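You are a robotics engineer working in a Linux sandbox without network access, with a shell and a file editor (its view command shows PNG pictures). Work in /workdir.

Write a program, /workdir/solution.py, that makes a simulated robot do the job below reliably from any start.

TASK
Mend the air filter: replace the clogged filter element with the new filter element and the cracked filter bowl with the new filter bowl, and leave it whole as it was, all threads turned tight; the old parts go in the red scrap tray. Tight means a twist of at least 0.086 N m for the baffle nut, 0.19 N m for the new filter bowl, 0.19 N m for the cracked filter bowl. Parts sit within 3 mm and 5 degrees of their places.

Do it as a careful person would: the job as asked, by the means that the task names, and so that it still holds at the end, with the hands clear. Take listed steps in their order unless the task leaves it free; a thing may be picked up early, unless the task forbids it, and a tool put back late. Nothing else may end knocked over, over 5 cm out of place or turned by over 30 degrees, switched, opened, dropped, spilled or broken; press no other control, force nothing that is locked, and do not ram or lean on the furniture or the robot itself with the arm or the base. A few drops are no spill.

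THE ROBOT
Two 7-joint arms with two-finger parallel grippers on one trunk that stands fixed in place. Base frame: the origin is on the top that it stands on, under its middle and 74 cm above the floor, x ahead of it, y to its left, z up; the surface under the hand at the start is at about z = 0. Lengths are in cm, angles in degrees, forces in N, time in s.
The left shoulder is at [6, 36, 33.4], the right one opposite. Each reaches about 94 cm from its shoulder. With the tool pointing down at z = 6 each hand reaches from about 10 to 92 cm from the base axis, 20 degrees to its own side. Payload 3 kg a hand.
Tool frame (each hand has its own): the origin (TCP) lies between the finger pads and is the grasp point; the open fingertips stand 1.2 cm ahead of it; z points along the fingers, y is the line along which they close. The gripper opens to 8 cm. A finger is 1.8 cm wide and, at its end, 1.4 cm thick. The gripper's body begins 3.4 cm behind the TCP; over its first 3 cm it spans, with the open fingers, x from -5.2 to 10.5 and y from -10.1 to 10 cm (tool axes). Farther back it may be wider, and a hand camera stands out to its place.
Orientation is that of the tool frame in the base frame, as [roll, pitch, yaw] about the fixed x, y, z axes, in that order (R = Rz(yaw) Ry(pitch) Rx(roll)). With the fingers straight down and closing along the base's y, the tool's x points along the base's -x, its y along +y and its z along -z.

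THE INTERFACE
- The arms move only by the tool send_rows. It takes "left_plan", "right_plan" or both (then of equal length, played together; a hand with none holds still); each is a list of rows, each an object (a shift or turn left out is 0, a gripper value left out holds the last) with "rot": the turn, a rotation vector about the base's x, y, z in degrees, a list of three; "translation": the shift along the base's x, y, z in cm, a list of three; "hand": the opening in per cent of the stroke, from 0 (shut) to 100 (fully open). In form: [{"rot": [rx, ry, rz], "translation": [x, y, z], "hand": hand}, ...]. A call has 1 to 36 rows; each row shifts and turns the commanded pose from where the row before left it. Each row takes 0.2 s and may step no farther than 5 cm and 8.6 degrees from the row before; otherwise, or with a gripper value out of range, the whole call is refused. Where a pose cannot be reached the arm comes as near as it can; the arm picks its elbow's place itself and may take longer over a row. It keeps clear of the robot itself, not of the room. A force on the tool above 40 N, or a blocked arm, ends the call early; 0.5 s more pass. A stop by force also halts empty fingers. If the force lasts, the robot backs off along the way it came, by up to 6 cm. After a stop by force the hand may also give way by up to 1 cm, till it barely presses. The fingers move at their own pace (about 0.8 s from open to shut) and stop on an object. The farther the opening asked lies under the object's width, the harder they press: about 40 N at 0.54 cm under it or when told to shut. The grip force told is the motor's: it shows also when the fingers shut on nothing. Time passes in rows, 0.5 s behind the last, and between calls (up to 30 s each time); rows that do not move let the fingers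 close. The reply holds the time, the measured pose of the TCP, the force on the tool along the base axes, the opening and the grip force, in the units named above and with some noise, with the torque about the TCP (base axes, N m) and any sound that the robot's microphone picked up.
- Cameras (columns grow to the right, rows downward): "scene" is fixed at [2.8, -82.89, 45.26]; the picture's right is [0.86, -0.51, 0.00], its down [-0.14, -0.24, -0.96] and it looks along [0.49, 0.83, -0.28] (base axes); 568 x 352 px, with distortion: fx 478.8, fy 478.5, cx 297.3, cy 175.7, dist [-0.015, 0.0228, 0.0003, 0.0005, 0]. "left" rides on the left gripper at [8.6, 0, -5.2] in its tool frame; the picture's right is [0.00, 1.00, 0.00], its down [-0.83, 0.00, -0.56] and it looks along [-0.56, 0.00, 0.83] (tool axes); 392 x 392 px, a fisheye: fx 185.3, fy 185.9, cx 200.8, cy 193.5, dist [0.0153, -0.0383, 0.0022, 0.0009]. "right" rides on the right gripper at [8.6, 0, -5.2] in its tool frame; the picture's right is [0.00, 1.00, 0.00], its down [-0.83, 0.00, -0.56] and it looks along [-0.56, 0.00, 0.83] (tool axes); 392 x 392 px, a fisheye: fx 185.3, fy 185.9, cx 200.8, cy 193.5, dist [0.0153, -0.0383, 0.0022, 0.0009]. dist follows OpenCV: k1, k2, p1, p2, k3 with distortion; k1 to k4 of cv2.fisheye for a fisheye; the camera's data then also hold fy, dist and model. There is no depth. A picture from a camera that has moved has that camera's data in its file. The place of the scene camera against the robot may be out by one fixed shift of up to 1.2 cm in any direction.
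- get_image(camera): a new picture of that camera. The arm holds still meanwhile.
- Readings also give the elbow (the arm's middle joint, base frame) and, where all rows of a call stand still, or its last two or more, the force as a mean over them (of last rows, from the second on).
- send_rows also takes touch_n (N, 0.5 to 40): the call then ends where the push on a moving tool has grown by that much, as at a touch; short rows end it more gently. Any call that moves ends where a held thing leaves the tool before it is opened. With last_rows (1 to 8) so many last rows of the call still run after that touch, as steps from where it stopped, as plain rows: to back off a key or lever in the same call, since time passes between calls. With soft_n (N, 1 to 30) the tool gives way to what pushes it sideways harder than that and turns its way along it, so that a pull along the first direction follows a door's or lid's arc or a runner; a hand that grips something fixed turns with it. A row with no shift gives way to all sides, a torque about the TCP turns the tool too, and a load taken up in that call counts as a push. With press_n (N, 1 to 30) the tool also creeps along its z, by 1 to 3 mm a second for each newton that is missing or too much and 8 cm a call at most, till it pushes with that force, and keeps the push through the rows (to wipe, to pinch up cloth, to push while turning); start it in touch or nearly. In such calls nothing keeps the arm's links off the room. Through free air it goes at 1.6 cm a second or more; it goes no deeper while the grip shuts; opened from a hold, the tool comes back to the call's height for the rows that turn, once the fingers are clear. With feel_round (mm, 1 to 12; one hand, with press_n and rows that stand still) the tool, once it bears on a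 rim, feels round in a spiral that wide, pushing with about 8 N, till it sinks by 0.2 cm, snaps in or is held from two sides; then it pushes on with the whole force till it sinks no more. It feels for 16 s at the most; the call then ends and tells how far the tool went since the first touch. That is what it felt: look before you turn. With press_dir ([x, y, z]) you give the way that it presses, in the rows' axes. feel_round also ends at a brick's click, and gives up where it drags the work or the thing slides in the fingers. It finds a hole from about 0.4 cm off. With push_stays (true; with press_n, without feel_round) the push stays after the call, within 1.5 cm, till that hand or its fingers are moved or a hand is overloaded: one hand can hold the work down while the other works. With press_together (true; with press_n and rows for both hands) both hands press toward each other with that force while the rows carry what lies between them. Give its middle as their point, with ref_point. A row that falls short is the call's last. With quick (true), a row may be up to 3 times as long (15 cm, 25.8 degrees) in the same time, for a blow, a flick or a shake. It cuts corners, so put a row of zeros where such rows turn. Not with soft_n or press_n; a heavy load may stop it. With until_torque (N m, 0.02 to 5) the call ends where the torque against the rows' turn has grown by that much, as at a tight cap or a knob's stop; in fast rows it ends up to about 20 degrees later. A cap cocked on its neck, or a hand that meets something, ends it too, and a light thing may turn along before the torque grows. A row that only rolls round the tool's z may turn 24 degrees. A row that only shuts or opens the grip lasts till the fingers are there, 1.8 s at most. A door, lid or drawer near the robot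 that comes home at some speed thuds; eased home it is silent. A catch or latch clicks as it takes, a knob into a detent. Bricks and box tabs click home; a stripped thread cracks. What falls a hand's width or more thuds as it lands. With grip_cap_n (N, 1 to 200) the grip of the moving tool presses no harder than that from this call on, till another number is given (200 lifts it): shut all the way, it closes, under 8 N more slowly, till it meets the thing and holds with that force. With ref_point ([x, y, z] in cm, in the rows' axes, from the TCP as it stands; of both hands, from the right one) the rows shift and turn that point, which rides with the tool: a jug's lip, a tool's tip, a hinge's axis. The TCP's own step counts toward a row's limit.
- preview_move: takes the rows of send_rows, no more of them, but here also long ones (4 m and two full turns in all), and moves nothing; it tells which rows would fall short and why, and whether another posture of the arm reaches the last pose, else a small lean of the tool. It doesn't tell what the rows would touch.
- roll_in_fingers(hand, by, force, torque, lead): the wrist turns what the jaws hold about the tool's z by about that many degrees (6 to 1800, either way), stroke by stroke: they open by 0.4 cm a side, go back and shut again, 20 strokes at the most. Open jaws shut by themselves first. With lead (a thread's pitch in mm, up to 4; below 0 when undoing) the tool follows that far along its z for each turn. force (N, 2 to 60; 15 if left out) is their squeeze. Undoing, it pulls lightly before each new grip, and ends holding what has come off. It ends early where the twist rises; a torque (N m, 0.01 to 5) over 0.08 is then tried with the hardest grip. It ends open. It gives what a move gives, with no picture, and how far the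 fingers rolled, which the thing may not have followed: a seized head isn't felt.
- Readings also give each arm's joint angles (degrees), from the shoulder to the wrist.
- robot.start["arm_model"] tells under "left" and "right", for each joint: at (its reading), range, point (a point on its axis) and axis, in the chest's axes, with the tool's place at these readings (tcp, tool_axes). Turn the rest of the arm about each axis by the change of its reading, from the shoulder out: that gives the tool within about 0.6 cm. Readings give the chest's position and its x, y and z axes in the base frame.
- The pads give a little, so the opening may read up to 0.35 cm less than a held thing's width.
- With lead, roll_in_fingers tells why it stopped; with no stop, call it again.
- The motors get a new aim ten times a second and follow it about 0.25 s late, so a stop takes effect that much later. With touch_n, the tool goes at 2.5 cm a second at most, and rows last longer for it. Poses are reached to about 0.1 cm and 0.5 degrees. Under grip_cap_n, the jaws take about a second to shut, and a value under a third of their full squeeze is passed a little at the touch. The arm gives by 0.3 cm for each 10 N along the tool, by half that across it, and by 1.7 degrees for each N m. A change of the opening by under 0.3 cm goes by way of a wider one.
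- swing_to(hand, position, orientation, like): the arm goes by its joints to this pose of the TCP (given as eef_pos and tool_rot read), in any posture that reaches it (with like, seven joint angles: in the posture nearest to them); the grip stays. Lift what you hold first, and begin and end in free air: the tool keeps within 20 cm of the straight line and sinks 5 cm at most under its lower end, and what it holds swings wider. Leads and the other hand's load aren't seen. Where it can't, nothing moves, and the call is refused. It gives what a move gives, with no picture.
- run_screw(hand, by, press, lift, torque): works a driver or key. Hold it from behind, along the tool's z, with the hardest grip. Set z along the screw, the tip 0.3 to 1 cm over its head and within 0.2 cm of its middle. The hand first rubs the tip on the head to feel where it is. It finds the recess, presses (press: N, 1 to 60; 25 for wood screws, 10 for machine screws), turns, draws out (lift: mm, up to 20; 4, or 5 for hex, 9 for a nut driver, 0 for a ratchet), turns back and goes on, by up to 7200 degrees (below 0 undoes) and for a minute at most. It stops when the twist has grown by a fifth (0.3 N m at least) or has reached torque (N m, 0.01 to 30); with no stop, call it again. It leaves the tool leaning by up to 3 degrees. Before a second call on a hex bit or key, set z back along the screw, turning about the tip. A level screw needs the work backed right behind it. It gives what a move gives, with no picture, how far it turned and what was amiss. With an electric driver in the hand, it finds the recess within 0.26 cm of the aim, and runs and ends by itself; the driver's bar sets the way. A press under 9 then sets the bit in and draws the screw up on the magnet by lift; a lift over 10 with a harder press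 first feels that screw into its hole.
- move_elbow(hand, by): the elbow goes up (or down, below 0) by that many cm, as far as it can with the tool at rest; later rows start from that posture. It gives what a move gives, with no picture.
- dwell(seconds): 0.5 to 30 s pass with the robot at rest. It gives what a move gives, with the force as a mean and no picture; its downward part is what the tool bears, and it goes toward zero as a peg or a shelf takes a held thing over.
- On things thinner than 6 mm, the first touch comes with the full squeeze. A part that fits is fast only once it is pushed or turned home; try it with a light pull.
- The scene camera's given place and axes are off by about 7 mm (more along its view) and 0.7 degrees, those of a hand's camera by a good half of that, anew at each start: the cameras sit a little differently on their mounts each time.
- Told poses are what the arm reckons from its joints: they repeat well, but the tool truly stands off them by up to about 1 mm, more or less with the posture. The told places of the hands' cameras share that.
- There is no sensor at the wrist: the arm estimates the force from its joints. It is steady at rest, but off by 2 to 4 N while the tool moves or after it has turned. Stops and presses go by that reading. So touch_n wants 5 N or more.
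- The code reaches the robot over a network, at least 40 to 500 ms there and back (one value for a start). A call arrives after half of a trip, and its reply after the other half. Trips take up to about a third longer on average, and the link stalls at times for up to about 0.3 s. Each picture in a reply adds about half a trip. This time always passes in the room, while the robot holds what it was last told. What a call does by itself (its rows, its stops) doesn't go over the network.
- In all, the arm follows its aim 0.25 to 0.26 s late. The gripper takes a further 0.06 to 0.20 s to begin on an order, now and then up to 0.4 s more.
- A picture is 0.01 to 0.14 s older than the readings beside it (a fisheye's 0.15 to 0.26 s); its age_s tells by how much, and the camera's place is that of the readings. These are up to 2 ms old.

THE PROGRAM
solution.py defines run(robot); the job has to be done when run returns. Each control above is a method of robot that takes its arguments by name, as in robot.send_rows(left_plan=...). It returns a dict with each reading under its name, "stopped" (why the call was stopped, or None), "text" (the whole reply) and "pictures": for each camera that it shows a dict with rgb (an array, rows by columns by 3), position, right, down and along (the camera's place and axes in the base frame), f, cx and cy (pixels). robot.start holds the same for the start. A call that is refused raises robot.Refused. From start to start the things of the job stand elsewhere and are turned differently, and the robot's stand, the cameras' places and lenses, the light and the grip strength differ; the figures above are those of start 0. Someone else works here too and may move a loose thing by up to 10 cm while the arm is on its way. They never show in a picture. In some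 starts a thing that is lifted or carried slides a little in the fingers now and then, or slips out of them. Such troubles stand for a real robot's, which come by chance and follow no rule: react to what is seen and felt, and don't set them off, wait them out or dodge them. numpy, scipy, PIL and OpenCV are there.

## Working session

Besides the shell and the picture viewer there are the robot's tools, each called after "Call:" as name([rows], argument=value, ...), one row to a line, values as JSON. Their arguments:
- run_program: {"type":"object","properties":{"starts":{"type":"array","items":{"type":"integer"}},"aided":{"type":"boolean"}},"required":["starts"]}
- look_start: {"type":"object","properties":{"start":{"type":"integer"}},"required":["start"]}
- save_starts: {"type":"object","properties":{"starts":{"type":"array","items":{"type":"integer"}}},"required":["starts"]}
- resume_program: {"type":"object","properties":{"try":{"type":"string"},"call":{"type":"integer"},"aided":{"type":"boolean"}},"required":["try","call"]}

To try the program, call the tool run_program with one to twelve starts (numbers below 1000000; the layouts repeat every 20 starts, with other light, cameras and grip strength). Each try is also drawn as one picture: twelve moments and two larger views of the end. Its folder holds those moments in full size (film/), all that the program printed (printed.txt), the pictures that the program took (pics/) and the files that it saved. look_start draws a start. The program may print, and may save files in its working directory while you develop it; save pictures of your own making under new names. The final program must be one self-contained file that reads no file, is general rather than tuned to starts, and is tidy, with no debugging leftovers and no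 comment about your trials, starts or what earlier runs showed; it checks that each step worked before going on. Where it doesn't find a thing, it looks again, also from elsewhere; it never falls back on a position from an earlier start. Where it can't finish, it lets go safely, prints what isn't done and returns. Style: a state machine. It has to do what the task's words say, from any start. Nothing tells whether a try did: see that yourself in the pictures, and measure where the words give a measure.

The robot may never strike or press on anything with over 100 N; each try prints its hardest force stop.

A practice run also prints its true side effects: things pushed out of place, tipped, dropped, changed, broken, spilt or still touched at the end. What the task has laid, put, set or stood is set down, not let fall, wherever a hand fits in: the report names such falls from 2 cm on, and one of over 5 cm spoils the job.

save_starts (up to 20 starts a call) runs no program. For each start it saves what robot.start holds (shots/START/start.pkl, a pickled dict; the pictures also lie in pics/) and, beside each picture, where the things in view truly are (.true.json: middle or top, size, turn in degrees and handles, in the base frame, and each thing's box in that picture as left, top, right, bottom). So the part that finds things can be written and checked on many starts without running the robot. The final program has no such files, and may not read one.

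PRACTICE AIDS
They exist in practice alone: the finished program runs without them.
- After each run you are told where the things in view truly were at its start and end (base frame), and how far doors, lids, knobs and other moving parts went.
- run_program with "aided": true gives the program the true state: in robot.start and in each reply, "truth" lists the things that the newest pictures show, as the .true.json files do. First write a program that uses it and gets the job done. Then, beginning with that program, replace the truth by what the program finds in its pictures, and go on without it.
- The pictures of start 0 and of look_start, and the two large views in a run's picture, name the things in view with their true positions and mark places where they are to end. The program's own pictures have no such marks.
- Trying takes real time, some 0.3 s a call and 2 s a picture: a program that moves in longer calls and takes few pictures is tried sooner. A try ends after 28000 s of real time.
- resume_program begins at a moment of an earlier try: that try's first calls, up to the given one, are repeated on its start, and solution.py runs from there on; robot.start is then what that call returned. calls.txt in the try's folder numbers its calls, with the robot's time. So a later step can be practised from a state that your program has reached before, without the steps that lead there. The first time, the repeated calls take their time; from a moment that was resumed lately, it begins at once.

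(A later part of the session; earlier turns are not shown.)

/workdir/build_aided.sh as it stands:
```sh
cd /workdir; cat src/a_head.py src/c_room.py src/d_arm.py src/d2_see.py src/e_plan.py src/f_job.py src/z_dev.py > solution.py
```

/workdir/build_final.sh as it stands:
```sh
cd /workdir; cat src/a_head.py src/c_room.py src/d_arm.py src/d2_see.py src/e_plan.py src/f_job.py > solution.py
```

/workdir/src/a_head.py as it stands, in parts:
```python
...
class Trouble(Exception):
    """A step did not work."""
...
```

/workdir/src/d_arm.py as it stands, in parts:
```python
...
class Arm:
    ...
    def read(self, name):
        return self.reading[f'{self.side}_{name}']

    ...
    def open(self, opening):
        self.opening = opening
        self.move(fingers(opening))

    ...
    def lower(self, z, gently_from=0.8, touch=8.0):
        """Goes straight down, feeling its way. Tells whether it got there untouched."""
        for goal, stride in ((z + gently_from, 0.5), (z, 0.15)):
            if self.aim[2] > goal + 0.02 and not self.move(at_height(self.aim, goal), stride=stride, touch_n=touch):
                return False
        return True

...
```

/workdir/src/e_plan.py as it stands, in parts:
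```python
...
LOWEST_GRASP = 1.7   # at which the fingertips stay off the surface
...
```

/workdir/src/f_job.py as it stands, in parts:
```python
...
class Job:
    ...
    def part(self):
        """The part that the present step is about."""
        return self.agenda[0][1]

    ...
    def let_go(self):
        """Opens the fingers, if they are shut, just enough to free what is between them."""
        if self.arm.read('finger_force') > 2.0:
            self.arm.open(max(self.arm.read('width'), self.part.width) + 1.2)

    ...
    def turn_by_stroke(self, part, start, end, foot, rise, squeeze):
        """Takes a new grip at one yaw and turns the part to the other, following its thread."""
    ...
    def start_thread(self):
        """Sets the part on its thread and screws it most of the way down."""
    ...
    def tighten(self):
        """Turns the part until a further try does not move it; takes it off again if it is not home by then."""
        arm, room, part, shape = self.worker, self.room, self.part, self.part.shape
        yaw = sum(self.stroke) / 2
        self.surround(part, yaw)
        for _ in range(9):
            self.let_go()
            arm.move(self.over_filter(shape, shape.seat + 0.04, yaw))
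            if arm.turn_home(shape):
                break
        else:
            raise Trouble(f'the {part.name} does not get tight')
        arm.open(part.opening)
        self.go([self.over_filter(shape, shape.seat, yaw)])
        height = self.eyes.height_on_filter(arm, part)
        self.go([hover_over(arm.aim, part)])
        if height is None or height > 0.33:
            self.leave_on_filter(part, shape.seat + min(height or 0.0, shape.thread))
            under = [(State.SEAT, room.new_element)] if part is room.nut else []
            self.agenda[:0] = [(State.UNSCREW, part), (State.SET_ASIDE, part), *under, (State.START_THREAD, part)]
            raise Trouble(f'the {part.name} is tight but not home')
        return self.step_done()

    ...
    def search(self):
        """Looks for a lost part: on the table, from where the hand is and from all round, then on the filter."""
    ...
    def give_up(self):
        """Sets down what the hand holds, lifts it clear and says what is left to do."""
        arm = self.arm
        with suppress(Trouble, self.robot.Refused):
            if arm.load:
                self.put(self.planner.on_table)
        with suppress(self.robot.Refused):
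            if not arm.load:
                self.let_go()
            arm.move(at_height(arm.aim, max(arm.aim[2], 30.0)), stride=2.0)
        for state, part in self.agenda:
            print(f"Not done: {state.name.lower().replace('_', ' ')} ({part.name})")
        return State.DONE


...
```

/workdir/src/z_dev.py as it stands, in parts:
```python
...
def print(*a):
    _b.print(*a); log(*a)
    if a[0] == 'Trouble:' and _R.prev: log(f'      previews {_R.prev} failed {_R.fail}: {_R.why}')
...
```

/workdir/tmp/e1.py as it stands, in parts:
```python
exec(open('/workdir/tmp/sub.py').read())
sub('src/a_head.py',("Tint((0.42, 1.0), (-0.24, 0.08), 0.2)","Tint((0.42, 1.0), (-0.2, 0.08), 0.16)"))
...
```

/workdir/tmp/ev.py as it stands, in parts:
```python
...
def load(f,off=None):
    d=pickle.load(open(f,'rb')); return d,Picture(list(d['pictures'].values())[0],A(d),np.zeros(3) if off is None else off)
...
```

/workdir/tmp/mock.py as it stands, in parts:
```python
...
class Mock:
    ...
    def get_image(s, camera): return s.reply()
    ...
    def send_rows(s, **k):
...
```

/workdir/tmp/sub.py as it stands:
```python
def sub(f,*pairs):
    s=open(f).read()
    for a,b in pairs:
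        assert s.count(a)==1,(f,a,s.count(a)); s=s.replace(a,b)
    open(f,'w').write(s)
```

Call:
resume_program(try="033_start274", call=237, aided=true)

```text
start 274: the program ran to its end; ended at 768 s after 85 calls; force stops 0; side effects: fr bowl is still touched; picture: runs/035_start274/film.png
truly, at the start (base frame, cm): new filter element middle [1.5, 10.1, 1.6], turned 51.0 degrees; new filter bowl middle [18.1, -2.0, 4.3], turned 71.0 degrees; cracked filter bowl middle [17.0, 11.0, 13.3], turned -90.0 degrees; red scrap tray top [17.0, -20.0, 0.4], turned -90.0 degrees; leaflet middle [45.0, 14.6, 13.3], turned -79.0 degrees
truly, at the end (base frame, cm): new filter element middle [17.0, 11.0, 12.0], turned 97.0 degrees; baffle nut middle [17.0, 11.0, 14.4], turned -1.0 degrees; new filter bowl middle [17.0, 11.0, 13.3], turned 56.0 degrees; clogged filter element middle [16.3, -16.1, 2.0], turned -90.0 degrees; cracked filter bowl middle [17.9, -22.4, 4.7], turned -14.0 degrees; red scrap tray top [17.0, -20.0, 0.4], turned -90.0 degrees; leaflet middle [45.0, 14.6, 13.3], turned -79.0 degrees; red scrap tray middle [17.0, -20.0, 1.3], turned -90.0 degrees
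free turning 1 [0.04, 0.02, 0.08, 0.07, 0.11, 0.05]
free turning -1 [0.09, 0.22, 0.07, -0.08, 0.0, -0.06]
open (0.06, -91.3, 6.71) [(' nut', -1.0), ('bowl', 28.0)]
shut (0.09, -91.3, 4.41) [(' nut', -1.0), ('bowl', 28.0)]
0 (-0.16, -91.3, 4.41) 
1 (-0.24, -90.8, 4.41) [(' nut', -1.0), ('bowl', 28.0)]
2 (-0.26, -90.4, 4.41) 
3 (-0.28, -90.0, 4.41) [(' nut', -1.0), ('bowl', 29.0)]
4 (-0.17, -89.5, 4.41) 
5 (-0.22, -89.0, 4.41) [(' nut', -1.0), ('bowl', 30.0)]
6 (-0.26, -88.6, 4.41) 
7 (-0.29, -87.9, 4.41) [(' nut', -1.0), ('bowl', 31.0)]
8 (-0.22, -87.4, 4.41) 
9 (-0.3, -86.9, 4.41) [(' nut', -1.0), ('bowl', 32.0)]
10 (-0.13, -84.9, 4.41) 
11 (-0.16, -83.0, 4.41) [(' nut', -1.0), ('bowl', 36.0)]
12 (-0.11, -81.0, 4.41) 
13 (-0.07, -78.9, 4.41) [(' nut', -1.0), ('bowl', 40.0)]
14 (-0.19, -76.7, 4.41) 
15 (-0.15, -74.4, 4.41) [(' nut', -1.0), ('bowl', 44.0)]
16 (-0.07, -72.6, 4.41) 
17 (0.0, -70.7, 4.41) [(' nut', -1.0), ('bowl', 48.0)]
18 (0.05, -68.6, 4.41) 
19 (0.03, -66.5, 4.41) [(' nut', -1.0), ('bowl', 52.0)]
20 (0.06, -64.2, 4.41) 
21 (-0.05, -62.5, 4.41) [(' nut', -1.0), ('bowl', 56.0)]
```

```bash
cd /workdir && cat > solution.py <<'EOF'
import numpy as np
def run(robot):
    def tz(n=8):
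        rs = [robot.dwell(seconds=0.5) for _ in range(n)]
        v = [r['right_wrist_torque'][2] for r in rs]
        return '%.3f+-%.3f' % (np.mean(v), np.std(v)), rs[-1]['right_tool_rot'][2]
    def yaw():
        r = robot.get_image(camera='right')
        return [t['yaw'] for t in r['truth'] if t['name'] == 'baffle nut']
    def turn(by, n=1):
        r = robot.send_rows(right_plan=[{'rot': [0, 0, by]}] * n)
        if r['stopped'] or 'heard' in r: print(r['stopped'], r.get('heard'))
    robot.send_rows(right_plan=[{'hand': 0}, {}], grip_cap_n=60)
    print('shut', tz(), yaw())
    turn(2.0, 25)
    print('loose', tz(), yaw())
    for k in range(32):
        turn(-1.0, 4)
        print(k, tz(), yaw())
EOF
```

```text
(no output)
```

Call:
resume_program(try="033_start274", call=205, aided=true)

```text
start 274: the program ran to its end; ended at 988 s after 340 calls; force stops 0; side effects: fr baffle is still touched; picture: runs/036_start274/film.png
truly, at the start (base frame, cm): new filter element middle [1.5, 10.1, 1.6], turned 51.0 degrees; new filter bowl middle [18.1, -2.0, 4.3], turned 71.0 degrees; cracked filter bowl middle [17.0, 11.0, 13.3], turned -90.0 degrees; red scrap tray top [17.0, -20.0, 0.4], turned -90.0 degrees; leaflet middle [45.0, 14.6, 13.3], turned -79.0 degrees
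truly, at the end (base frame, cm): new filter element middle [17.0, 11.0, 12.0], turned 97.0 degrees; baffle nut middle [17.0, 11.0, 14.4], turned -21.0 degrees; new filter bowl middle [18.1, -2.0, 4.3], turned 71.0 degrees; clogged filter element middle [16.3, -16.1, 2.0], turned -90.0 degrees; cracked filter bowl middle [17.9, -22.4, 4.7], turned -14.0 degrees; red scrap tray top [17.0, -20.0, 0.4], turned -90.0 degrees; leaflet middle [45.0, 14.6, 13.3], turned -79.0 degrees; red scrap tray middle [17.0, -20.0, 1.3], turned -90.0 degrees
shut ('0.025+-0.018', -97.5) [-1.0]
loose ('0.030+-0.015', -47.6) [49.0]
0 ('-0.089+-0.018', -51.3) [45.0]
1 ('-0.110+-0.009', -55.4) [41.0]
2 ('0.038+-0.019', -59.5) [37.0]
3 ('0.001+-0.008', -63.3) [33.0]
4 ('-0.098+-0.010', -67.5) [29.0]
5 ('-0.073+-0.008', -71.3) [25.0]
6 ('0.036+-0.027', -75.5) [21.0]
7 ('0.005+-0.015', -79.5) [17.0]
8 ('-0.086+-0.012', -83.4) [13.0]
9 ('0.092+-0.018', -87.4) [9.0]
10 ('0.105+-0.007', -91.2) [5.0]
11 ('0.051+-0.015', -95.5) [1.0]
12 ('0.087+-0.051', -99.4) [-3.0]
13 ('0.114+-0.035', -103.4) [-7.0]
14 ('0.200+-0.072', -107.4) [-11.0]
15 ('0.070+-0.067', -111.4) [-13.0]
16 ('0.151+-0.090', -115.4) [-15.0]
17 ('0.107+-0.095', -119.4) [-16.0]
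18 ('0.135+-0.102', -123.3) [-16.0]
19 ('0.184+-0.063', -127.5) [-16.0]
20 ('0.305+-0.063', -131.4) [-17.0]
21 ('0.274+-0.097', -135.5) [-18.0]
22 ('0.269+-0.078', -139.4) [-19.0]
23 ('0.297+-0.023', -143.2) [-19.0]
24 ('0.236+-0.142', -147.5) [-20.0]
25 ('0.233+-0.132', -151.2) [-20.0]
26 ('0.196+-0.076', -155.4) [-20.0]
27 ('0.219+-0.130', -159.4) [-20.0]
28 ('0.198+-0.083', -163.3) [-20.0]
29 ('0.261+-0.116', -167.3) [-21.0]
30 ('0.181+-0.066', -171.5) [-20.0]
31 ('0.267+-0.090', -175.6) [-21.0]
```

```bash
cd /workdir && cat > solution.py <<'EOF'
import numpy as np
def run(robot):
    def yaw():
        r = robot.get_image(camera='right')
        return [t['yaw'] for t in r['truth'] if t['name'] in ('baffle nut', 'new filter bowl') and t['centre'][2] > 10]
    def turn(by, n=1):
        r = robot.send_rows(right_plan=[{'rot': [0, 0, by]}] * n)
        if r['stopped'] or 'heard' in r: print(r['stopped'], r.get('heard'))
        return r
    opening = robot.start['right_width'] / .08
    print('start', yaw())
    for cap in (22, 27, 32, 38, 60):
        robot.send_rows(right_plan=[{'rot': [0, 0, 8.0]}] * 2)
        r = robot.send_rows(right_plan=[{'hand': 0}, {}], grip_cap_n=cap)
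        out = [turn(-2.0, 1)['right_wrist_torque'][2] for _ in range(8)]
        print(cap, r['right_finger_force'], 'mean %.3f' % np.mean(out), yaw())
        robot.send_rows(right_plan=[{'hand': opening}])
    for sense in (1, -1):
        print('free', sense, '%.3f' % np.mean([turn(2.0 * sense, 1)['right_wrist_torque'][2] for _ in range(8)]))
EOF
```

```text
(no output)
```

Call:
resume_program(try="033_start274", call=205, aided=true)

```text
start 274: the program ran to its end; ended at 633 s after 77 calls; force stops 0; side effects: none; picture: runs/037_start274/film.png
truly, at the start (base frame, cm): new filter element middle [1.5, 10.1, 1.6], turned 51.0 degrees; new filter bowl middle [18.1, -2.0, 4.3], turned 71.0 degrees; cracked filter bowl middle [17.0, 11.0, 13.3], turned -90.0 degrees; red scrap tray top [17.0, -20.0, 0.4], turned -90.0 degrees; leaflet middle [45.0, 14.6, 13.3], turned -79.0 degrees
truly, at the end (base frame, cm): new filter element middle [17.0, 11.0, 12.0], turned 97.0 degrees; baffle nut middle [17.0, 11.0, 14.4], turned -21.0 degrees; new filter bowl middle [18.1, -2.0, 4.3], turned 71.0 degrees; clogged filter element middle [16.3, -16.1, 2.0], turned -90.0 degrees; cracked filter bowl middle [17.9, -22.4, 4.7], turned -14.0 degrees; red scrap tray top [17.0, -20.0, 0.4], turned -90.0 degrees; leaflet middle [45.0, 14.6, 13.3], turned -79.0 degrees; red scrap tray middle [17.0, -20.0, 1.3], turned -90.0 degrees
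start [-1.0]
22 18.9 mean 0.212 [-8.0]
27 23.2 mean 0.268 [-10.0]
32 29.6 mean 0.246 [-14.0]
38 40.2 mean 0.349 [-19.0]
60 40.1 mean 0.344 [-20.0]
free 1 0.069
free -1 0.042
```

Call:
resume_program(try="033_start274", call=237, aided=true)

```text
start 274: the program ran to its end; ended at 741 s after 77 calls; force stops 0; side effects: none; picture: runs/038_start274/film.png
truly, at the start (base frame, cm): new filter element middle [1.5, 10.1, 1.6], turned 51.0 degrees; new filter bowl middle [18.1, -2.0, 4.3], turned 71.0 degrees; cracked filter bowl middle [17.0, 11.0, 13.3], turned -90.0 degrees; red scrap tray top [17.0, -20.0, 0.4], turned -90.0 degrees; leaflet middle [45.0, 14.6, 13.3], turned -79.0 degrees
truly, at the end (base frame, cm): new filter element middle [17.0, 11.0, 12.0], turned 97.0 degrees; baffle nut middle [17.0, 11.0, 14.4], turned -1.0 degrees; new filter bowl middle [17.0, 11.0, 13.3], turned 25.0 degrees; clogged filter element middle [16.3, -16.1, 2.0], turned -90.0 degrees; cracked filter bowl middle [17.9, -22.4, 4.7], turned -14.0 degrees; red scrap tray top [17.0, -20.0, 0.4], turned -90.0 degrees; leaflet middle [45.0, 14.6, 13.3], turned -79.0 degrees; red scrap tray middle [17.0, -20.0, 1.3], turned -90.0 degrees
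start [-1.0, 28.0]
22 19.6 mean 0.608 [-1.0, 25.0]
27 23.7 mean 0.709 [-1.0, 25.0]
32 30.8 mean 0.820 [-1.0, 25.0]
38 39.7 mean 0.996 [-1.0, 25.0]
60 40.2 mean 0.986 [-1.0, 25.0]
free 1 0.081
free -1 0.110
```

```bash
cd /workdir && python3 - <<'EOF'
exec(open('/workdir/tmp/sub.py').read())
sub('src/f_job.py',
('''            raise Trouble(f'the {part.name} does not get tight')
''','''            raise Trouble(f'the {part.name} does not get tight')
        self.turn_by_stroke(part, yaw, yaw - 18, shape.seat, 0.0, shape.squeeze)   # on until the fingers slip
'''),
('''        with suppress(self.robot.Refused):
            if not arm.load:
                self.let_go()
''','''        with suppress(self.robot.Refused):
            if arm.load:
                arm.lower(LOWEST_GRASP)
            self.let_go()
'''))
EOF
sh build_aided.sh && timeout 400 python3 tmp/mock.py 0 14 2>&1 | cut -c1-200; sed -n '/def tighten/,/def inspect/p;/def give_up/,/^def run/p' src/f_job.py
```

```text
0: ^cb ^bn ^ce ^cb ^ne ^bn ^nb The filter is mended.
(0.0, 180.0) 5s
14: ^cb ^bn ^ce(-30) ^cbL ^ne(-15) ^ne ^bn ^nb The filter is mended.
(0.0, 180.0) 6s
    def tighten(self):
        """Turns the part until a further try does not move it; takes it off again if it is not home by then."""
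        arm, room, part, shape = self.worker, self.room, self.part, self.part.shape
        yaw = sum(self.stroke) / 2
        self.surround(part, yaw)
        for _ in range(9):
            self.let_go()
            arm.move(self.over_filter(shape, shape.seat + 0.04, yaw))
            if arm.turn_home(shape):
                break
        else:
            raise Trouble(f'the {part.name} does not get tight')
        self.turn_by_stroke(part, yaw, yaw - 18, shape.seat, 0.0, shape.squeeze)   # on until the fingers slip
        arm.open(part.opening)
        self.go([self.over_filter(shape, shape.seat, yaw)])
        height = self.eyes.height_on_filter(arm, part)
        self.go([hover_over(arm.aim, part)])
        if height is None or height > 0.33:
            self.leave_on_filter(part, shape.seat + min(height or 0.0, shape.thread))
            under = [(State.SEAT, room.new_element)] if part is room.nut else []
            self.agenda[:0] = [(State.UNSCREW, part), (State.SET_ASIDE, part), *under, (State.START_THREAD, part)]
            raise Trouble(f'the {part.name} is tight but not home')
        return self.step_done()

    def inspect(self):
    def give_up(self):
        """Sets down what the hand holds, lifts it clear and says what is left to do."""
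        arm = self.arm
        with suppress(Trouble, self.robot.Refused):
            if arm.load:
                self.put(self.planner.on_table)
        with suppress(self.robot.Refused):
            if arm.load:
                arm.lower(LOWEST_GRASP)
            self.let_go()
            arm.move(at_height(arm.aim, max(arm.aim[2], 30.0)), stride=2.0)
        for state, part in self.agenda:
            print(f"Not done: {state.name.lower().replace('_', ' ')} ({part.name})")
        return State.DONE


def run(robot):
```

Call:
run_program(starts=[280,281,282,285,286,287,289,290], aided=true)

```text
start 280: the program ran to its end; ended at 582 s after 223 calls; force stops 0; side effects: none; picture: runs/039_start280/film.png
truly, at the start (base frame, cm): new filter element middle [50.5, 12.1, 1.6], turned 72.0 degrees; new filter bowl middle [23.9, -2.9, 4.3], turned 43.0 degrees; cracked filter bowl middle [32.0, 16.0, 13.3], turned -90.0 degrees; red scrap tray top [32.0, -15.0, 0.4], turned -90.0 degrees; leaflet middle [65.7, 12.3, 13.3], turned -88.0 degrees
truly, at the end (base frame, cm): new filter element middle [32.0, 16.1, 12.0], turned 77.0 degrees; baffle nut middle [32.0, 16.0, 14.4], turned -6.0 degrees; new filter bowl middle [32.0, 16.0, 13.3], turned -137.0 degrees; clogged filter element middle [32.8, -12.5, 2.0], turned -90.0 degrees; cracked filter bowl middle [34.7, -18.8, 4.7], turned 180.0 degrees; red scrap tray top [32.0, -15.0, 0.4], turned -90.0 degrees; red scrap tray middle [32.0, -15.0, 1.3], turned -90.0 degrees
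^cb ^bn ^ce ^cb moved ^ne h-0.02 ^bn h0.05 ^nb h0.07 The filter is mended.

start 281: the program ran to its end; ended at 528 s after 207 calls; force stops 0; side effects: none; picture: runs/039_start281/film.png
truly, at the start (base frame, cm): new filter element middle [27.2, 5.0, 1.6], turned 61.0 degrees; new filter bowl middle [36.5, 12.4, 4.3], turned -98.0 degrees; cracked filter bowl middle [27.0, 21.0, 13.3], turned -90.0 degrees; red scrap tray top [27.0, -10.0, 0.4], turned -90.0 degrees; leaflet middle [54.0, 30.8, 13.3], turned -80.0 degrees
truly, at the end (base frame, cm): new filter element middle [27.0, 21.0, 12.0], turned 151.0 degrees; baffle nut middle [27.0, 21.0, 14.4], turned -10.0 degrees; new filter bowl middle [27.0, 21.0, 13.3], turned 157.0 degrees; clogged filter element middle [27.3, -8.0, 2.0], turned -90.0 degrees; cracked filter bowl middle [29.7, -12.2, 4.7], turned 16.0 degrees; red scrap tray top [27.0, -10.0, 0.4], turned -90.0 degrees; red scrap tray middle [27.0, -10.0, 1.3], turned -90.0 degrees
^cb ^bn ^ce ^cb ^ne h-0.18 ^bn h-0.01 ^nb h0.02 The filter is mended.

start 282: the program ran to its end; ended at 580 s after 213 calls; force stops 0; side effects: none; picture: runs/039_start282/film.png
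truly, at the start (base frame, cm): new filter element middle [26.3, 0.2, 1.6], turned 36.0 degrees; new filter bowl middle [17.1, -0.6, 4.3], turned -5.0 degrees; cracked filter bowl middle [32.0, 11.0, 13.3], turned -90.0 degrees; red scrap tray top [32.0, -20.0, 0.4], turned -90.0 degrees; leaflet middle [53.6, 13.9, 13.3], turned -75.0 degrees
truly, at the end (base frame, cm): new filter element middle [31.9, 11.0, 12.0], turned 81.0 degrees; baffle nut middle [32.0, 11.0, 14.4], turned -25.0 degrees; new filter bowl middle [32.0, 11.0, 13.3], turned -66.0 degrees; clogged filter element middle [32.3, -17.6, 2.0], turned -90.0 degrees; cracked filter bowl middle [34.7, -21.8, 4.7], turned 167.0 degrees; red scrap tray top [32.0, -20.0, 0.4], turned -90.0 degrees; leaflet middle [53.6, 13.9, 13.3], turned -75.0 degrees; red scrap tray middle [32.0, -20.0, 1.3], turned -90.0 degrees
^cb ^bn ^ce ^cb #SLID p014 cracked filter bowl [0.37 0.17 0.12] 0
^ne h0.05 ^bn h-0.03 ^nb h-0.04 The filter is mended.

start 285: the program ran to its end; ended at 596 s after 214 calls; force stops 0; side effects: none; picture: runs/039_start285/film.png
truly, at the start (base frame, cm): new filter element middle [47.5, -17.5, 1.6], turned -129.0 degrees; new filter bowl middle [9.8, -2.9, 4.3], turned 68.0 degrees; cracked filter bowl middle [32.0, 6.0, 13.3], turned -90.0 degrees; red scrap tray top [32.0, -25.0, 0.4], turned -90.0 degrees; red scrap tray middle [32.0, -25.0, 1.3], turned -90.0 degrees; leaflet middle [50.3, 13.9, 13.3], turned -102.0 degrees
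truly, at the end (base frame, cm): new filter element middle [32.0, 6.0, 12.0], turned -128.0 degrees; baffle nut middle [32.0, 6.0, 14.4], turned 10.0 degrees; new filter bowl middle [32.0, 6.0, 13.3], turned -142.0 degrees; clogged filter element middle [36.0, -24.4, 2.0], turned 0.0 degrees; cracked filter bowl middle [32.3, -28.1, 4.7], turned -90.0 degrees; red scrap tray top [32.0, -25.0, 0.4], turned -90.0 degrees; leaflet middle [50.3, 13.9, 13.3], turned -102.0 degrees; red scrap tray middle [32.0, -25.0, 1.3], turned -90.0 degrees
^cb ^bn ^ce moved ^cb(-15) moved ^ne h-0.03 ^bn h-0.07 ^nb h-0.02 The filter is mended.

start 286: the program ran to its end; ended at 515 s after 208 calls; force stops 0; side effects: none; picture: runs/039_start286/film.png
truly, at the start (base frame, cm): new filter element middle [27.7, 1.2, 1.6], turned 23.0 degrees; new filter bowl middle [40.8, 0.5, 4.3], turned 75.0 degrees; cracked filter bowl middle [32.0, 16.0, 13.3], turned -90.0 degrees; red scrap tray top [32.0, -15.0, 0.4], turned -90.0 degrees; leaflet middle [65.3, 11.6, 13.3], turned -85.0 degrees
truly, at the end (base frame, cm): new filter element middle [32.0, 16.0, 12.0], turned 23.0 degrees; baffle nut middle [32.0, 16.0, 14.4], turned 174.0 degrees; new filter bowl middle [32.0, 16.0, 13.3], turned -105.0 degrees; clogged filter element middle [32.1, -12.5, 2.0], turned -90.0 degrees; cracked filter bowl middle [34.4, -18.5, 4.7], turned 0.0 degrees; red scrap tray top [32.0, -15.0, 0.4], turned -90.0 degrees; red scrap tray middle [32.0, -15.0, 1.3], turned -90.0 degrees
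^cb ^bn ^ce ^cb ^ne h-0.09 ^bn h0.06 ^nb h0.08 The filter is mended.

start 287: the program ran to its end; ended at 594 s after 204 calls; force stops 0; side effects: none; picture: runs/039_start287/film.png
truly, at the start (base frame, cm): new filter element middle [23.9, 24.4, 1.6], turned 175.0 degrees; new filter bowl middle [30.6, 3.4, 4.3], turned -52.0 degrees; cracked filter bowl middle [32.0, 16.0, 13.3], turned -90.0 degrees; red scrap tray top [32.0, -15.0, 0.4], turned -90.0 degrees; leaflet middle [63.3, 7.6, 13.3], turned -91.0 degrees; red scrap tray middle [32.0, -15.0, 1.3], turned -90.0 degrees
truly, at the end (base frame, cm): new filter element middle [32.0, 16.0, 12.0], turned -80.0 degrees; baffle nut middle [32.0, 16.0, 14.4], turned 159.0 degrees; new filter bowl middle [32.0, 16.0, 13.3], turned -142.0 degrees; clogged filter element middle [31.8, -12.4, 2.0], turned -90.0 degrees; cracked filter bowl middle [34.6, -18.6, 4.7], turned 1.0 degrees; red scrap tray top [32.0, -15.0, 0.4], turned -90.0 degrees; red scrap tray middle [32.0, -15.0, 1.3], turned -90.0 degrees
^cb ^bn ^ce ^cb ^ne h0.02 ^bn h0.00 ^nb h0.05 The filter is mended.

start 289: the program ran to its end; ended at 534 s after 207 calls; force stops 0; side effects: none; picture: runs/039_start289/film.png
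truly, at the start (base frame, cm): new filter element middle [11.6, 11.7, 1.6], turned -61.0 degrees; new filter bowl middle [34.8, 8.8, 4.3], turned -110.0 degrees; cracked filter bowl middle [22.0, 16.0, 13.3], turned -90.0 degrees; red scrap tray top [30.3, -9.7, 0.4], turned -16.0 degrees; leaflet middle [52.4, 13.7, 13.3], turned -87.0 degrees; red scrap tray middle [30.3, -9.7, 1.3], turned -16.0 degrees
truly, at the end (base frame, cm): new filter element middle [22.0, 16.0, 12.0], turned 14.0 degrees; baffle nut middle [22.0, 16.0, 14.4], turned -7.0 degrees; new filter bowl middle [22.0, 16.0, 13.3], turned 40.0 degrees; clogged filter element middle [29.3, -11.9, 2.0], turned -90.0 degrees; cracked filter bowl middle [33.9, -8.7, 4.7], turned 2.0 degrees; red scrap tray top [30.3, -9.7, 0.4], turned -16.0 degrees; red scrap tray middle [30.3, -9.7, 1.3], turned -16.0 degrees; leaflet middle [52.4, 13.7, 13.3], turned -87.0 degrees
^cb ^bn ^ce ^cb ^ne h0.09 ^bn h0.14 ^nb h0.11 The filter is mended.

start 290: the program ran to its end; ended at 622 s after 210 calls; force stops 0; side effects: none; picture: runs/039_start290/film.png
truly, at the start (base frame, cm): new filter element middle [29.4, 17.2, 1.6], turned -103.0 degrees; new filter bowl middle [50.8, -11.1, 4.3], turned -3.0 degrees; cracked filter bowl middle [32.0, 6.0, 13.3], turned -90.0 degrees; red scrap tray top [27.6, -17.8, 0.4], turned -104.0 degrees; leaflet middle [50.6, 17.5, 13.3], turned -93.0 degrees
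truly, at the end (base frame, cm): new filter element middle [32.0, 6.1, 12.0], turned 35.0 degrees; baffle nut middle [32.0, 6.0, 14.4], turned 159.0 degrees; new filter bowl middle [32.0, 6.0, 13.3], turned -93.0 degrees; clogged filter element middle [30.5, -14.4, 2.0], turned -105.0 degrees; cracked filter bowl middle [28.5, -20.0, 4.7], turned -44.0 degrees; red scrap tray top [27.6, -17.8, 0.4], turned -104.0 degrees; red scrap tray middle [27.6, -17.8, 1.3], turned -104.0 degrees; leaflet middle [50.6, 17.5, 13.3], turned -93.0 degrees
^cb ^bn ^ce ^cb(-15) ^ne h-0.11 ^bn h-0.14 ^nb h-0.04 The filter is mended.
```

```bash
cd /workdir && cat > tmp/tw2.py <<'EOF'
import re,glob,pickle,sys,numpy as np
for f in sorted(sum([glob.glob('/workdir/runs/'+p+'*/log.txt') for p in sys.argv[1:]],[])):
    s=open(f).read(); out=[]
    for name in ('baffle nut','new filter bowl'):
        m=list(re.finditer(r'== fetch %s[^\n]*\n((?:(?!\n== ).)*)\n== start_thread[^\n]*\n((?:(?!\n== ).)*)\n== tighten.*?PIC (p\d+)'%name,s,re.S))
        if not m: continue
        m=m[-1]
        def yaw(p):
            d=pickle.load(open(f[:-7]+p+'.pkl','rb')); t=[t for t in d.get('truth') or [] if t['name']==name]; return t[0]['yaw'] if t else np.nan
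        y0=yaw(re.findall(r'PIC (p\d+)',m[1])[-1]); h0=float(re.findall(r'yaw (-?\d+)',m[1])[-1]); h1=float(re.findall(r'yaw (-?\d+)',m[2])[0])
        out.append('%6.0f'%((y0+h1-h0-yaw(m[3]))%360))
    print(f[14:-8],*out)
EOF
python3 tmp/tw2.py 033 039 | column -c 160
```

```text
bash: column: command not found
Exception ignored on flushing sys.stdout:
BrokenPipeError: [Errno 32] Broken pipe
```

```bash
cd /workdir && python3 tmp/tw2.py 033 039 | paste - - - -
```

```text
033_start234     13    178	033_start263      7    177	033_start264      6    178	033_start268      6    178
033_start271      8    178	033_start272      7    178	033_start274      6    178	033_start275      8    177
033_start276     13    178	033_start277     13    177	033_start278     13    178	033_start279     12    177
039_start280     12    180	039_start281     14    180	039_start282     13    181	039_start285     13    180
039_start286     13    180	039_start287     15    180	039_start289     13    180	039_start290     28    180
```

```bash
cd /workdir && sh build_final.sh && python3 - <<'EOF'
import ast,re,collections
s=open('solution.py').read(); t=ast.parse(s)
print('lines',len(s.splitlines()),'long',[i+1 for i,l in enumerate(s.splitlines()) if len(l)>120])
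words=collections.Counter(re.findall(r'[A-Za-z_]\w*',s))
names=set()
for n in ast.walk(t):
    if isinstance(n,(ast.FunctionDef,ast.ClassDef)): names.add(n.name)
    if isinstance(n,ast.Name) and isinstance(n.ctx,ast.Store): names.add(n.id)
    if isinstance(n,ast.Attribute) and isinstance(n.ctx,ast.Store): names.add(n.attr)
    if isinstance(n,ast.alias): names.add(n.asname or n.name)
print('once',sorted(n for n in names if words[n]<2))
for f in ast.walk(t):
    if isinstance(f,ast.FunctionDef):
        st={n.id for n in ast.walk(f) if isinstance(n,ast.Name) and isinstance(n.ctx,ast.Store)}; ld={n.id for n in ast.walk(f) if isinstance(n,ast.Name) and isinstance(n.ctx,ast.Load)}
        if st-ld-{'_'}: print('unused',f.name,st-ld)
print([l.strip() for l in s.splitlines() if re.search(r'truth|pickle|\bopen\([\'"]|_DROPS|_FAKE|log\(|start \d|trial',l)])
print([l.strip() for l in s.splitlines() if 'print(' in l])
EOF
cp solution.py old/final_candidate_ctx7.py; md5sum solution.py
```

```text
lines 1570 long []
once ['feel_axis', 'fetch', 'give_up', 'inspect', 'make_way', 'next_step', 'recover', 'set_aside', 'start_thread', 'tighten', 'unscrew']
['warmth: tuple        # log(red / blue)', 'greenness: tuple     # log(green / sqrt(red blue))', "tint = np.log(blurred(shot['rgb'], 0.6) + 6) @ np.array([[1, -0.5], [0, 1], [-1, -0.5]])", 'numbers = minimize(lambda trial: -sum(patch.score(*stance(trial, patch), level) for patch in patches),']
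["print('Trouble:', trouble)", "print('Not everything was found on the table.')", "print('The filter is mended.')", "print(f'The {part.name} is not to be seen.')", 'print(f"Not done: {state.name.lower().replace(\'_\', \' \')} ({part.name})")']
37220dfc2e142ad81283a4043fe87ef9  solution.py
```

Call:
run_program(starts=[300,301,302,303,304,305,306,307,308,309])

```text
start 300: the program ran to its end; ended at 976 s after 255 calls; force stops 0; side effects: none; picture: runs/040_start300/film.png
truly, at the start (base frame, cm): new filter element middle [50.5, 12.0, 1.6], turned 72.0 degrees; new filter bowl middle [23.9, -2.9, 4.3], turned 43.0 degrees; cracked filter bowl middle [32.0, 16.0, 13.3], turned -90.0 degrees; red scrap tray top [32.0, -15.0, 0.4], turned -90.0 degrees; leaflet middle [65.7, 12.3, 13.3], turned -88.0 degrees; red scrap tray middle [32.0, -15.0, 1.3], turned -90.0 degrees
truly, at the end (base frame, cm): new filter element middle [32.0, 16.0, 12.0], turned 147.0 degrees; baffle nut middle [32.0, 16.0, 14.4], turned 170.0 degrees; new filter bowl middle [32.0, 16.0, 13.3], turned -137.0 degrees; clogged filter element middle [31.4, -13.3, 2.0], turned -90.0 degrees; cracked filter bowl middle [34.7, -18.8, 4.7], turned 0.0 degrees; red scrap tray top [32.0, -15.0, 0.4], turned -90.0 degrees; red scrap tray middle [32.0, -15.0, 1.3], turned -90.0 degrees
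Trouble: the baffle nut does not get tight
Trouble: the baffle nut does not get tight
The filter is mended.

start 301: the program ran to its end; ended at 514 s after 207 calls; force stops 0; side effects: none; picture: runs/040_start301/film.png
truly, at the start (base frame, cm): new filter element middle [27.2, 5.0, 1.6], turned 61.0 degrees; new filter bowl middle [36.5, 12.4, 4.3], turned -98.0 degrees; cracked filter bowl middle [27.0, 21.0, 13.3], turned -90.0 degrees; red scrap tray top [27.0, -10.0, 0.4], turned -90.0 degrees; leaflet middle [54.0, 30.8, 13.3], turned -80.0 degrees
truly, at the end (base frame, cm): new filter element middle [27.0, 21.0, 12.0], turned 151.0 degrees; baffle nut middle [27.0, 21.0, 14.4], turned -7.0 degrees; new filter bowl middle [27.0, 21.0, 13.3], turned 157.0 degrees; clogged filter element middle [27.2, -8.0, 2.0], turned -90.0 degrees; cracked filter bowl middle [29.6, -12.0, 4.7], turned -13.0 degrees; red scrap tray top [27.0, -10.0, 0.4], turned -90.0 degrees; red scrap tray middle [27.0, -10.0, 1.3], turned -90.0 degrees
The filter is mended.

start 302: the program ran to its end; ended at 552 s after 234 calls; force stops 0; side effects: none; picture: runs/040_start302/film.png
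truly, at the start (base frame, cm): new filter element middle [26.3, 0.2, 1.6], turned 36.0 degrees; new filter bowl middle [17.1, -0.6, 4.3], turned -5.0 degrees; cracked filter bowl middle [32.0, 11.0, 13.3], turned -90.0 degrees; red scrap tray top [32.0, -20.0, 0.4], turned -90.0 degrees; leaflet middle [53.6, 13.9, 13.3], turned -75.0 degrees
truly, at the end (base frame, cm): new filter element middle [32.0, 11.0, 12.0], turned 132.0 degrees; baffle nut middle [32.0, 11.0, 14.4], turned 175.0 degrees; new filter bowl middle [32.0, 11.0, 13.3], turned -65.0 degrees; clogged filter element middle [32.1, -17.5, 2.0], turned -90.0 degrees; cracked filter bowl middle [34.4, -21.9, 4.7], turned 1.0 degrees; red scrap tray top [32.0, -20.0, 0.4], turned -90.0 degrees; leaflet middle [53.6, 13.9, 13.3], turned -75.0 degrees; red scrap tray middle [32.0, -20.0, 1.3], turned -90.0 degrees
The filter is mended.

start 303: the program ran to its end; ended at 515 s after 202 calls; force stops 0; side effects: none; picture: runs/040_start303/film.png
truly, at the start (base frame, cm): new filter element middle [11.5, 2.6, 1.6], turned -126.0 degrees; new filter bowl middle [37.6, 7.8, 4.3], turned 154.0 degrees; cracked filter bowl middle [27.0, 11.0, 13.3], turned -90.0 degrees; red scrap tray top [38.6, -12.3, 0.4], turned 100.0 degrees; leaflet middle [57.2, 22.7, 13.3], turned -86.0 degrees
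truly, at the end (base frame, cm): baffle nut middle [27.0, 11.0, 14.4], turned 172.0 degrees; new filter bowl middle [27.0, 11.0, 13.3], turned 34.0 degrees; clogged filter element middle [38.1, -10.4, 2.0], turned -90.0 degrees; cracked filter bowl middle [36.4, -16.2, 4.7], turned 1.0 degrees; red scrap tray top [38.6, -12.3, 0.4], turned 100.0 degrees; red scrap tray middle [38.6, -12.3, 1.3], turned 100.0 degrees
The filter is mended.

start 304: the program ran to its end; ended at 558 s after 204 calls; force stops 0; side effects: none; picture: runs/040_start304/film.png
truly, at the start (base frame, cm): new filter element middle [29.9, 24.0, 1.6], turned 100.0 degrees; new filter bowl middle [21.4, 9.2, 4.3], turned 14.0 degrees; cracked filter bowl middle [17.0, 21.0, 13.3], turned -90.0 degrees; red scrap tray top [19.3, -3.4, 0.4], turned 14.0 degrees; leaflet middle [47.0, 32.3, 13.3], turned -95.0 degrees
truly, at the end (base frame, cm): new filter element middle [17.0, 21.0, 12.0], turned -140.0 degrees; baffle nut middle [17.0, 21.0, 14.4], turned -10.0 degrees; new filter bowl middle [17.0, 21.0, 13.3], turned -121.0 degrees; clogged filter element middle [19.9, -5.6, 2.0], turned -60.0 degrees; cracked filter bowl middle [22.2, -0.2, 4.7], turned 1.0 degrees; red scrap tray top [19.3, -3.4, 0.4], turned 14.0 degrees; red scrap tray middle [19.3, -3.4, 1.3], turned 14.0 degrees
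The filter is mended.

start 305: the program ran to its end; ended at 618 s after 231 calls; force stops 0; side effects: none; picture: runs/040_start305/film.png
truly, at the start (base frame, cm): new filter element middle [47.5, -17.5, 1.6], turned -129.0 degrees; new filter bowl middle [9.8, -2.9, 4.3], turned 68.0 degrees; cracked filter bowl middle [32.0, 6.0, 13.3], turned -90.0 degrees; red scrap tray top [32.0, -25.0, 0.4], turned -90.0 degrees; leaflet middle [50.3, 13.9, 13.3], turned -102.0 degrees
truly, at the end (base frame, cm): new filter element middle [32.0, 6.0, 12.0], turned -128.0 degrees; baffle nut middle [32.0, 6.0, 14.4], turned -9.0 degrees; new filter bowl middle [32.0, 6.0, 13.3], turned -142.0 degrees; clogged filter element middle [35.6, -23.2, 2.0], turned 180.0 degrees; cracked filter bowl middle [30.7, -26.7, 4.7], turned -59.0 degrees; red scrap tray top [32.0, -25.0, 0.4], turned -90.0 degrees; leaflet middle [50.3, 13.9, 13.3], turned -102.0 degrees; red scrap tray middle [32.0, -25.0, 1.3], turned -90.0 degrees
Trouble: the baffle nut has left the fingers
The filter is mended.

start 306: the program ran to its end; ended at 522 s after 209 calls; force stops 0; side effects: none; picture: runs/040_start306/film.png
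truly, at the start (base frame, cm): new filter element middle [27.7, 1.2, 1.6], turned 23.0 degrees; new filter bowl middle [40.8, 0.5, 4.3], turned 75.0 degrees; cracked filter bowl middle [32.0, 16.0, 13.3], turned -90.0 degrees; red scrap tray top [32.0, -15.0, 0.4], turned -90.0 degrees; leaflet middle [65.3, 11.6, 13.3], turned -85.0 degrees; red scrap tray middle [32.0, -15.0, 1.3], turned -90.0 degrees
truly, at the end (base frame, cm): new filter element middle [32.0, 16.0, 12.0], turned 68.0 degrees; baffle nut middle [32.0, 16.0, 14.4], turned 173.0 degrees; new filter bowl middle [32.0, 16.0, 13.3], turned -105.0 degrees; clogged filter element middle [32.1, -12.5, 2.0], turned -90.0 degrees; cracked filter bowl middle [34.7, -18.6, 4.7], turned 3.0 degrees; red scrap tray top [32.0, -15.0, 0.4], turned -90.0 degrees; red scrap tray middle [32.0, -15.0, 1.3], turned -90.0 degrees
The filter is mended.

start 307: the program ran to its end; ended at 546 s after 204 calls; force stops 0; side effects: none; picture: runs/040_start307/film.png
truly, at the start (base frame, cm): new filter element middle [23.9, 24.4, 1.6], turned 175.0 degrees; new filter bowl middle [30.6, 3.4, 4.3], turned -52.0 degrees; cracked filter bowl middle [32.0, 16.0, 13.3], turned -90.0 degrees; red scrap tray top [32.0, -15.0, 0.4], turned -90.0 degrees; leaflet middle [63.3, 7.6, 13.3], turned -91.0 degrees; red scrap tray middle [32.0, -15.0, 1.3], turned -90.0 degrees
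truly, at the end (base frame, cm): new filter element middle [32.0, 16.0, 12.0], turned 174.0 degrees; baffle nut middle [32.0, 16.0, 14.4], turned -18.0 degrees; new filter bowl middle [32.0, 16.0, 13.3], turned -142.0 degrees; clogged filter element middle [31.9, -11.8, 2.0], turned -90.0 degrees; cracked filter bowl middle [33.5, -16.7, 4.7], turned 2.0 degrees; red scrap tray top [32.0, -15.0, 0.4], turned -90.0 degrees; red scrap tray middle [32.0, -15.0, 1.3], turned -90.0 degrees
The filter is mended.

start 308: the program ran to its end; ended at 578 s after 219 calls; force stops 0; side effects: none; picture: runs/040_start308/film.png
truly, at the start (base frame, cm): new filter element middle [9.3, 1.1, 1.6], turned 29.0 degrees; new filter bowl middle [32.4, -0.2, 4.3], turned 167.0 degrees; cracked filter bowl middle [17.0, 16.0, 13.3], turned -90.0 degrees; red scrap tray top [17.0, -15.0, 0.4], turned -90.0 degrees; leaflet middle [47.4, 24.0, 13.3], turned -92.0 degrees
truly, at the end (base frame, cm): new filter element middle [17.0, 16.0, 12.0], turned 29.0 degrees; baffle nut middle [17.0, 16.0, 14.4], turned -20.0 degrees; new filter bowl middle [17.0, 16.0, 13.3], turned -178.0 degrees; clogged filter element middle [19.0, -11.2, 2.0], turned -90.0 degrees; cracked filter bowl middle [15.8, -17.0, 4.7], turned 2.0 degrees; red scrap tray top [17.0, -15.0, 0.4], turned -90.0 degrees; red scrap tray middle [17.0, -15.0, 1.3], turned -90.0 degrees; leaflet middle [47.4, 24.0, 13.3], turned -92.0 degrees
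The filter is mended.

start 309: the program ran to its end; ended at 521 s after 227 calls; force stops 0; side effects: none; picture: runs/040_start309/film.png
truly, at the start (base frame, cm): new filter element middle [11.6, 11.7, 1.6], turned -61.0 degrees; new filter bowl middle [34.8, 8.8, 4.3], turned -110.0 degrees; cracked filter bowl middle [22.0, 16.0, 13.3], turned -90.0 degrees; red scrap tray top [30.3, -9.7, 0.4], turned -16.0 degrees; leaflet middle [52.4, 13.7, 13.3], turned -87.0 degrees; red scrap tray middle [30.3, -9.7, 1.3], turned -16.0 degrees
truly, at the end (base frame, cm): new filter element middle [22.0, 16.0, 12.0], turned 15.0 degrees; baffle nut middle [22.0, 16.0, 14.4], turned 174.0 degrees; new filter bowl middle [22.0, 16.0, 13.3], turned 38.0 degrees; clogged filter element middle [29.6, -11.3, 2.0], turned -90.0 degrees; cracked filter bowl middle [27.2, -6.3, 4.7], turned 1.0 degrees; red scrap tray top [30.3, -9.7, 0.4], turned -16.0 degrees; red scrap tray middle [30.3, -9.7, 1.3], turned -16.0 degrees; leaflet middle [52.4, 13.7, 13.3], turned -87.0 degrees
Trouble: the new filter bowl has left the fingers
The filter is mended.
```

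View /workdir/runs/040_start300/film.png

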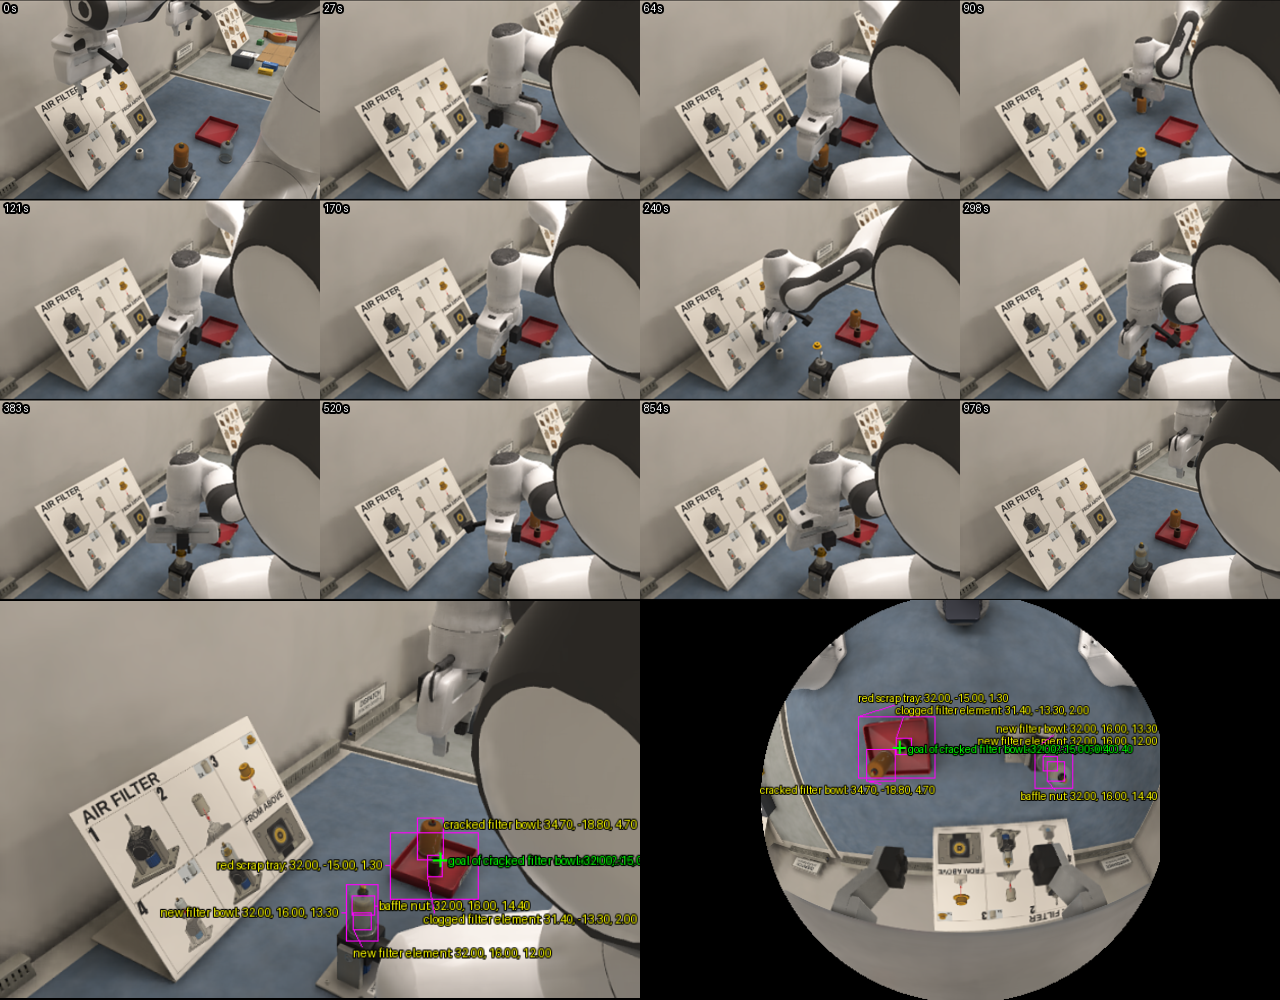

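```bash
cd /workdir && grep roll_in runs/040_start300/calls.txt | tr '\n' ';' ; sh build_aided.sh
```

```text
162 382.6 s roll_in_fingers;164 396.5 s roll_in_fingers;166 410.3 s roll_in_fingers;168 426.7 s roll_in_fingers;170 450.7 s roll_in_fingers;172 466.1 s roll_in_fingers;174 481.2 s roll_in_fingers;176 496.1 s roll_in_fingers;178 520.2 s roll_in_fingers;187 552.5 s roll_in_fingers;189 567.2 s roll_in_fingers;191 582.8 s roll_in_fingers;193 609.3 s roll_in_fingers;195 641.8 s roll_in_fingers;197 666.0 s roll_in_fingers;199 721.2 s roll_in_fingers;201 751.1 s roll_in_fingers;203 784.1 s roll_in_fingers;212 853.8 s roll_in_fingers;214 867.6 s roll_in_fingers;245 951.0 s roll_in_fingers;247 965.8 s roll_in_fingers;
```

Call:
run_program(starts=[300], aided=true)

```text
start 300: the program ran to its end; ended at 518 s after 207 calls; force stops 0; side effects: none; picture: runs/041_start300/film.png
truly, at the start (base frame, cm): new filter element middle [50.5, 12.0, 1.6], turned 72.0 degrees; new filter bowl middle [23.9, -2.9, 4.3], turned 43.0 degrees; cracked filter bowl middle [32.0, 16.0, 13.3], turned -90.0 degrees; red scrap tray top [32.0, -15.0, 0.4], turned -90.0 degrees; leaflet middle [65.7, 12.3, 13.3], turned -88.0 degrees; red scrap tray middle [32.0, -15.0, 1.3], turned -90.0 degrees
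truly, at the end (base frame, cm): new filter element middle [32.0, 16.0, 12.0], turned 147.0 degrees; baffle nut middle [32.0, 16.0, 14.4], turned -12.0 degrees; new filter bowl middle [32.0, 16.0, 13.3], turned -137.0 degrees; clogged filter element middle [31.5, -13.3, 2.0], turned -90.0 degrees; cracked filter bowl middle [34.6, -18.7, 4.7], turned 1.0 degrees; red scrap tray top [32.0, -15.0, 0.4], turned -90.0 degrees; red scrap tray middle [32.0, -15.0, 1.3], turned -90.0 degrees
^cb ^bn ^ce ^cb ^ne h-0.01 ^bn h0.02 ^nb h0.13 The filter is mended.
```

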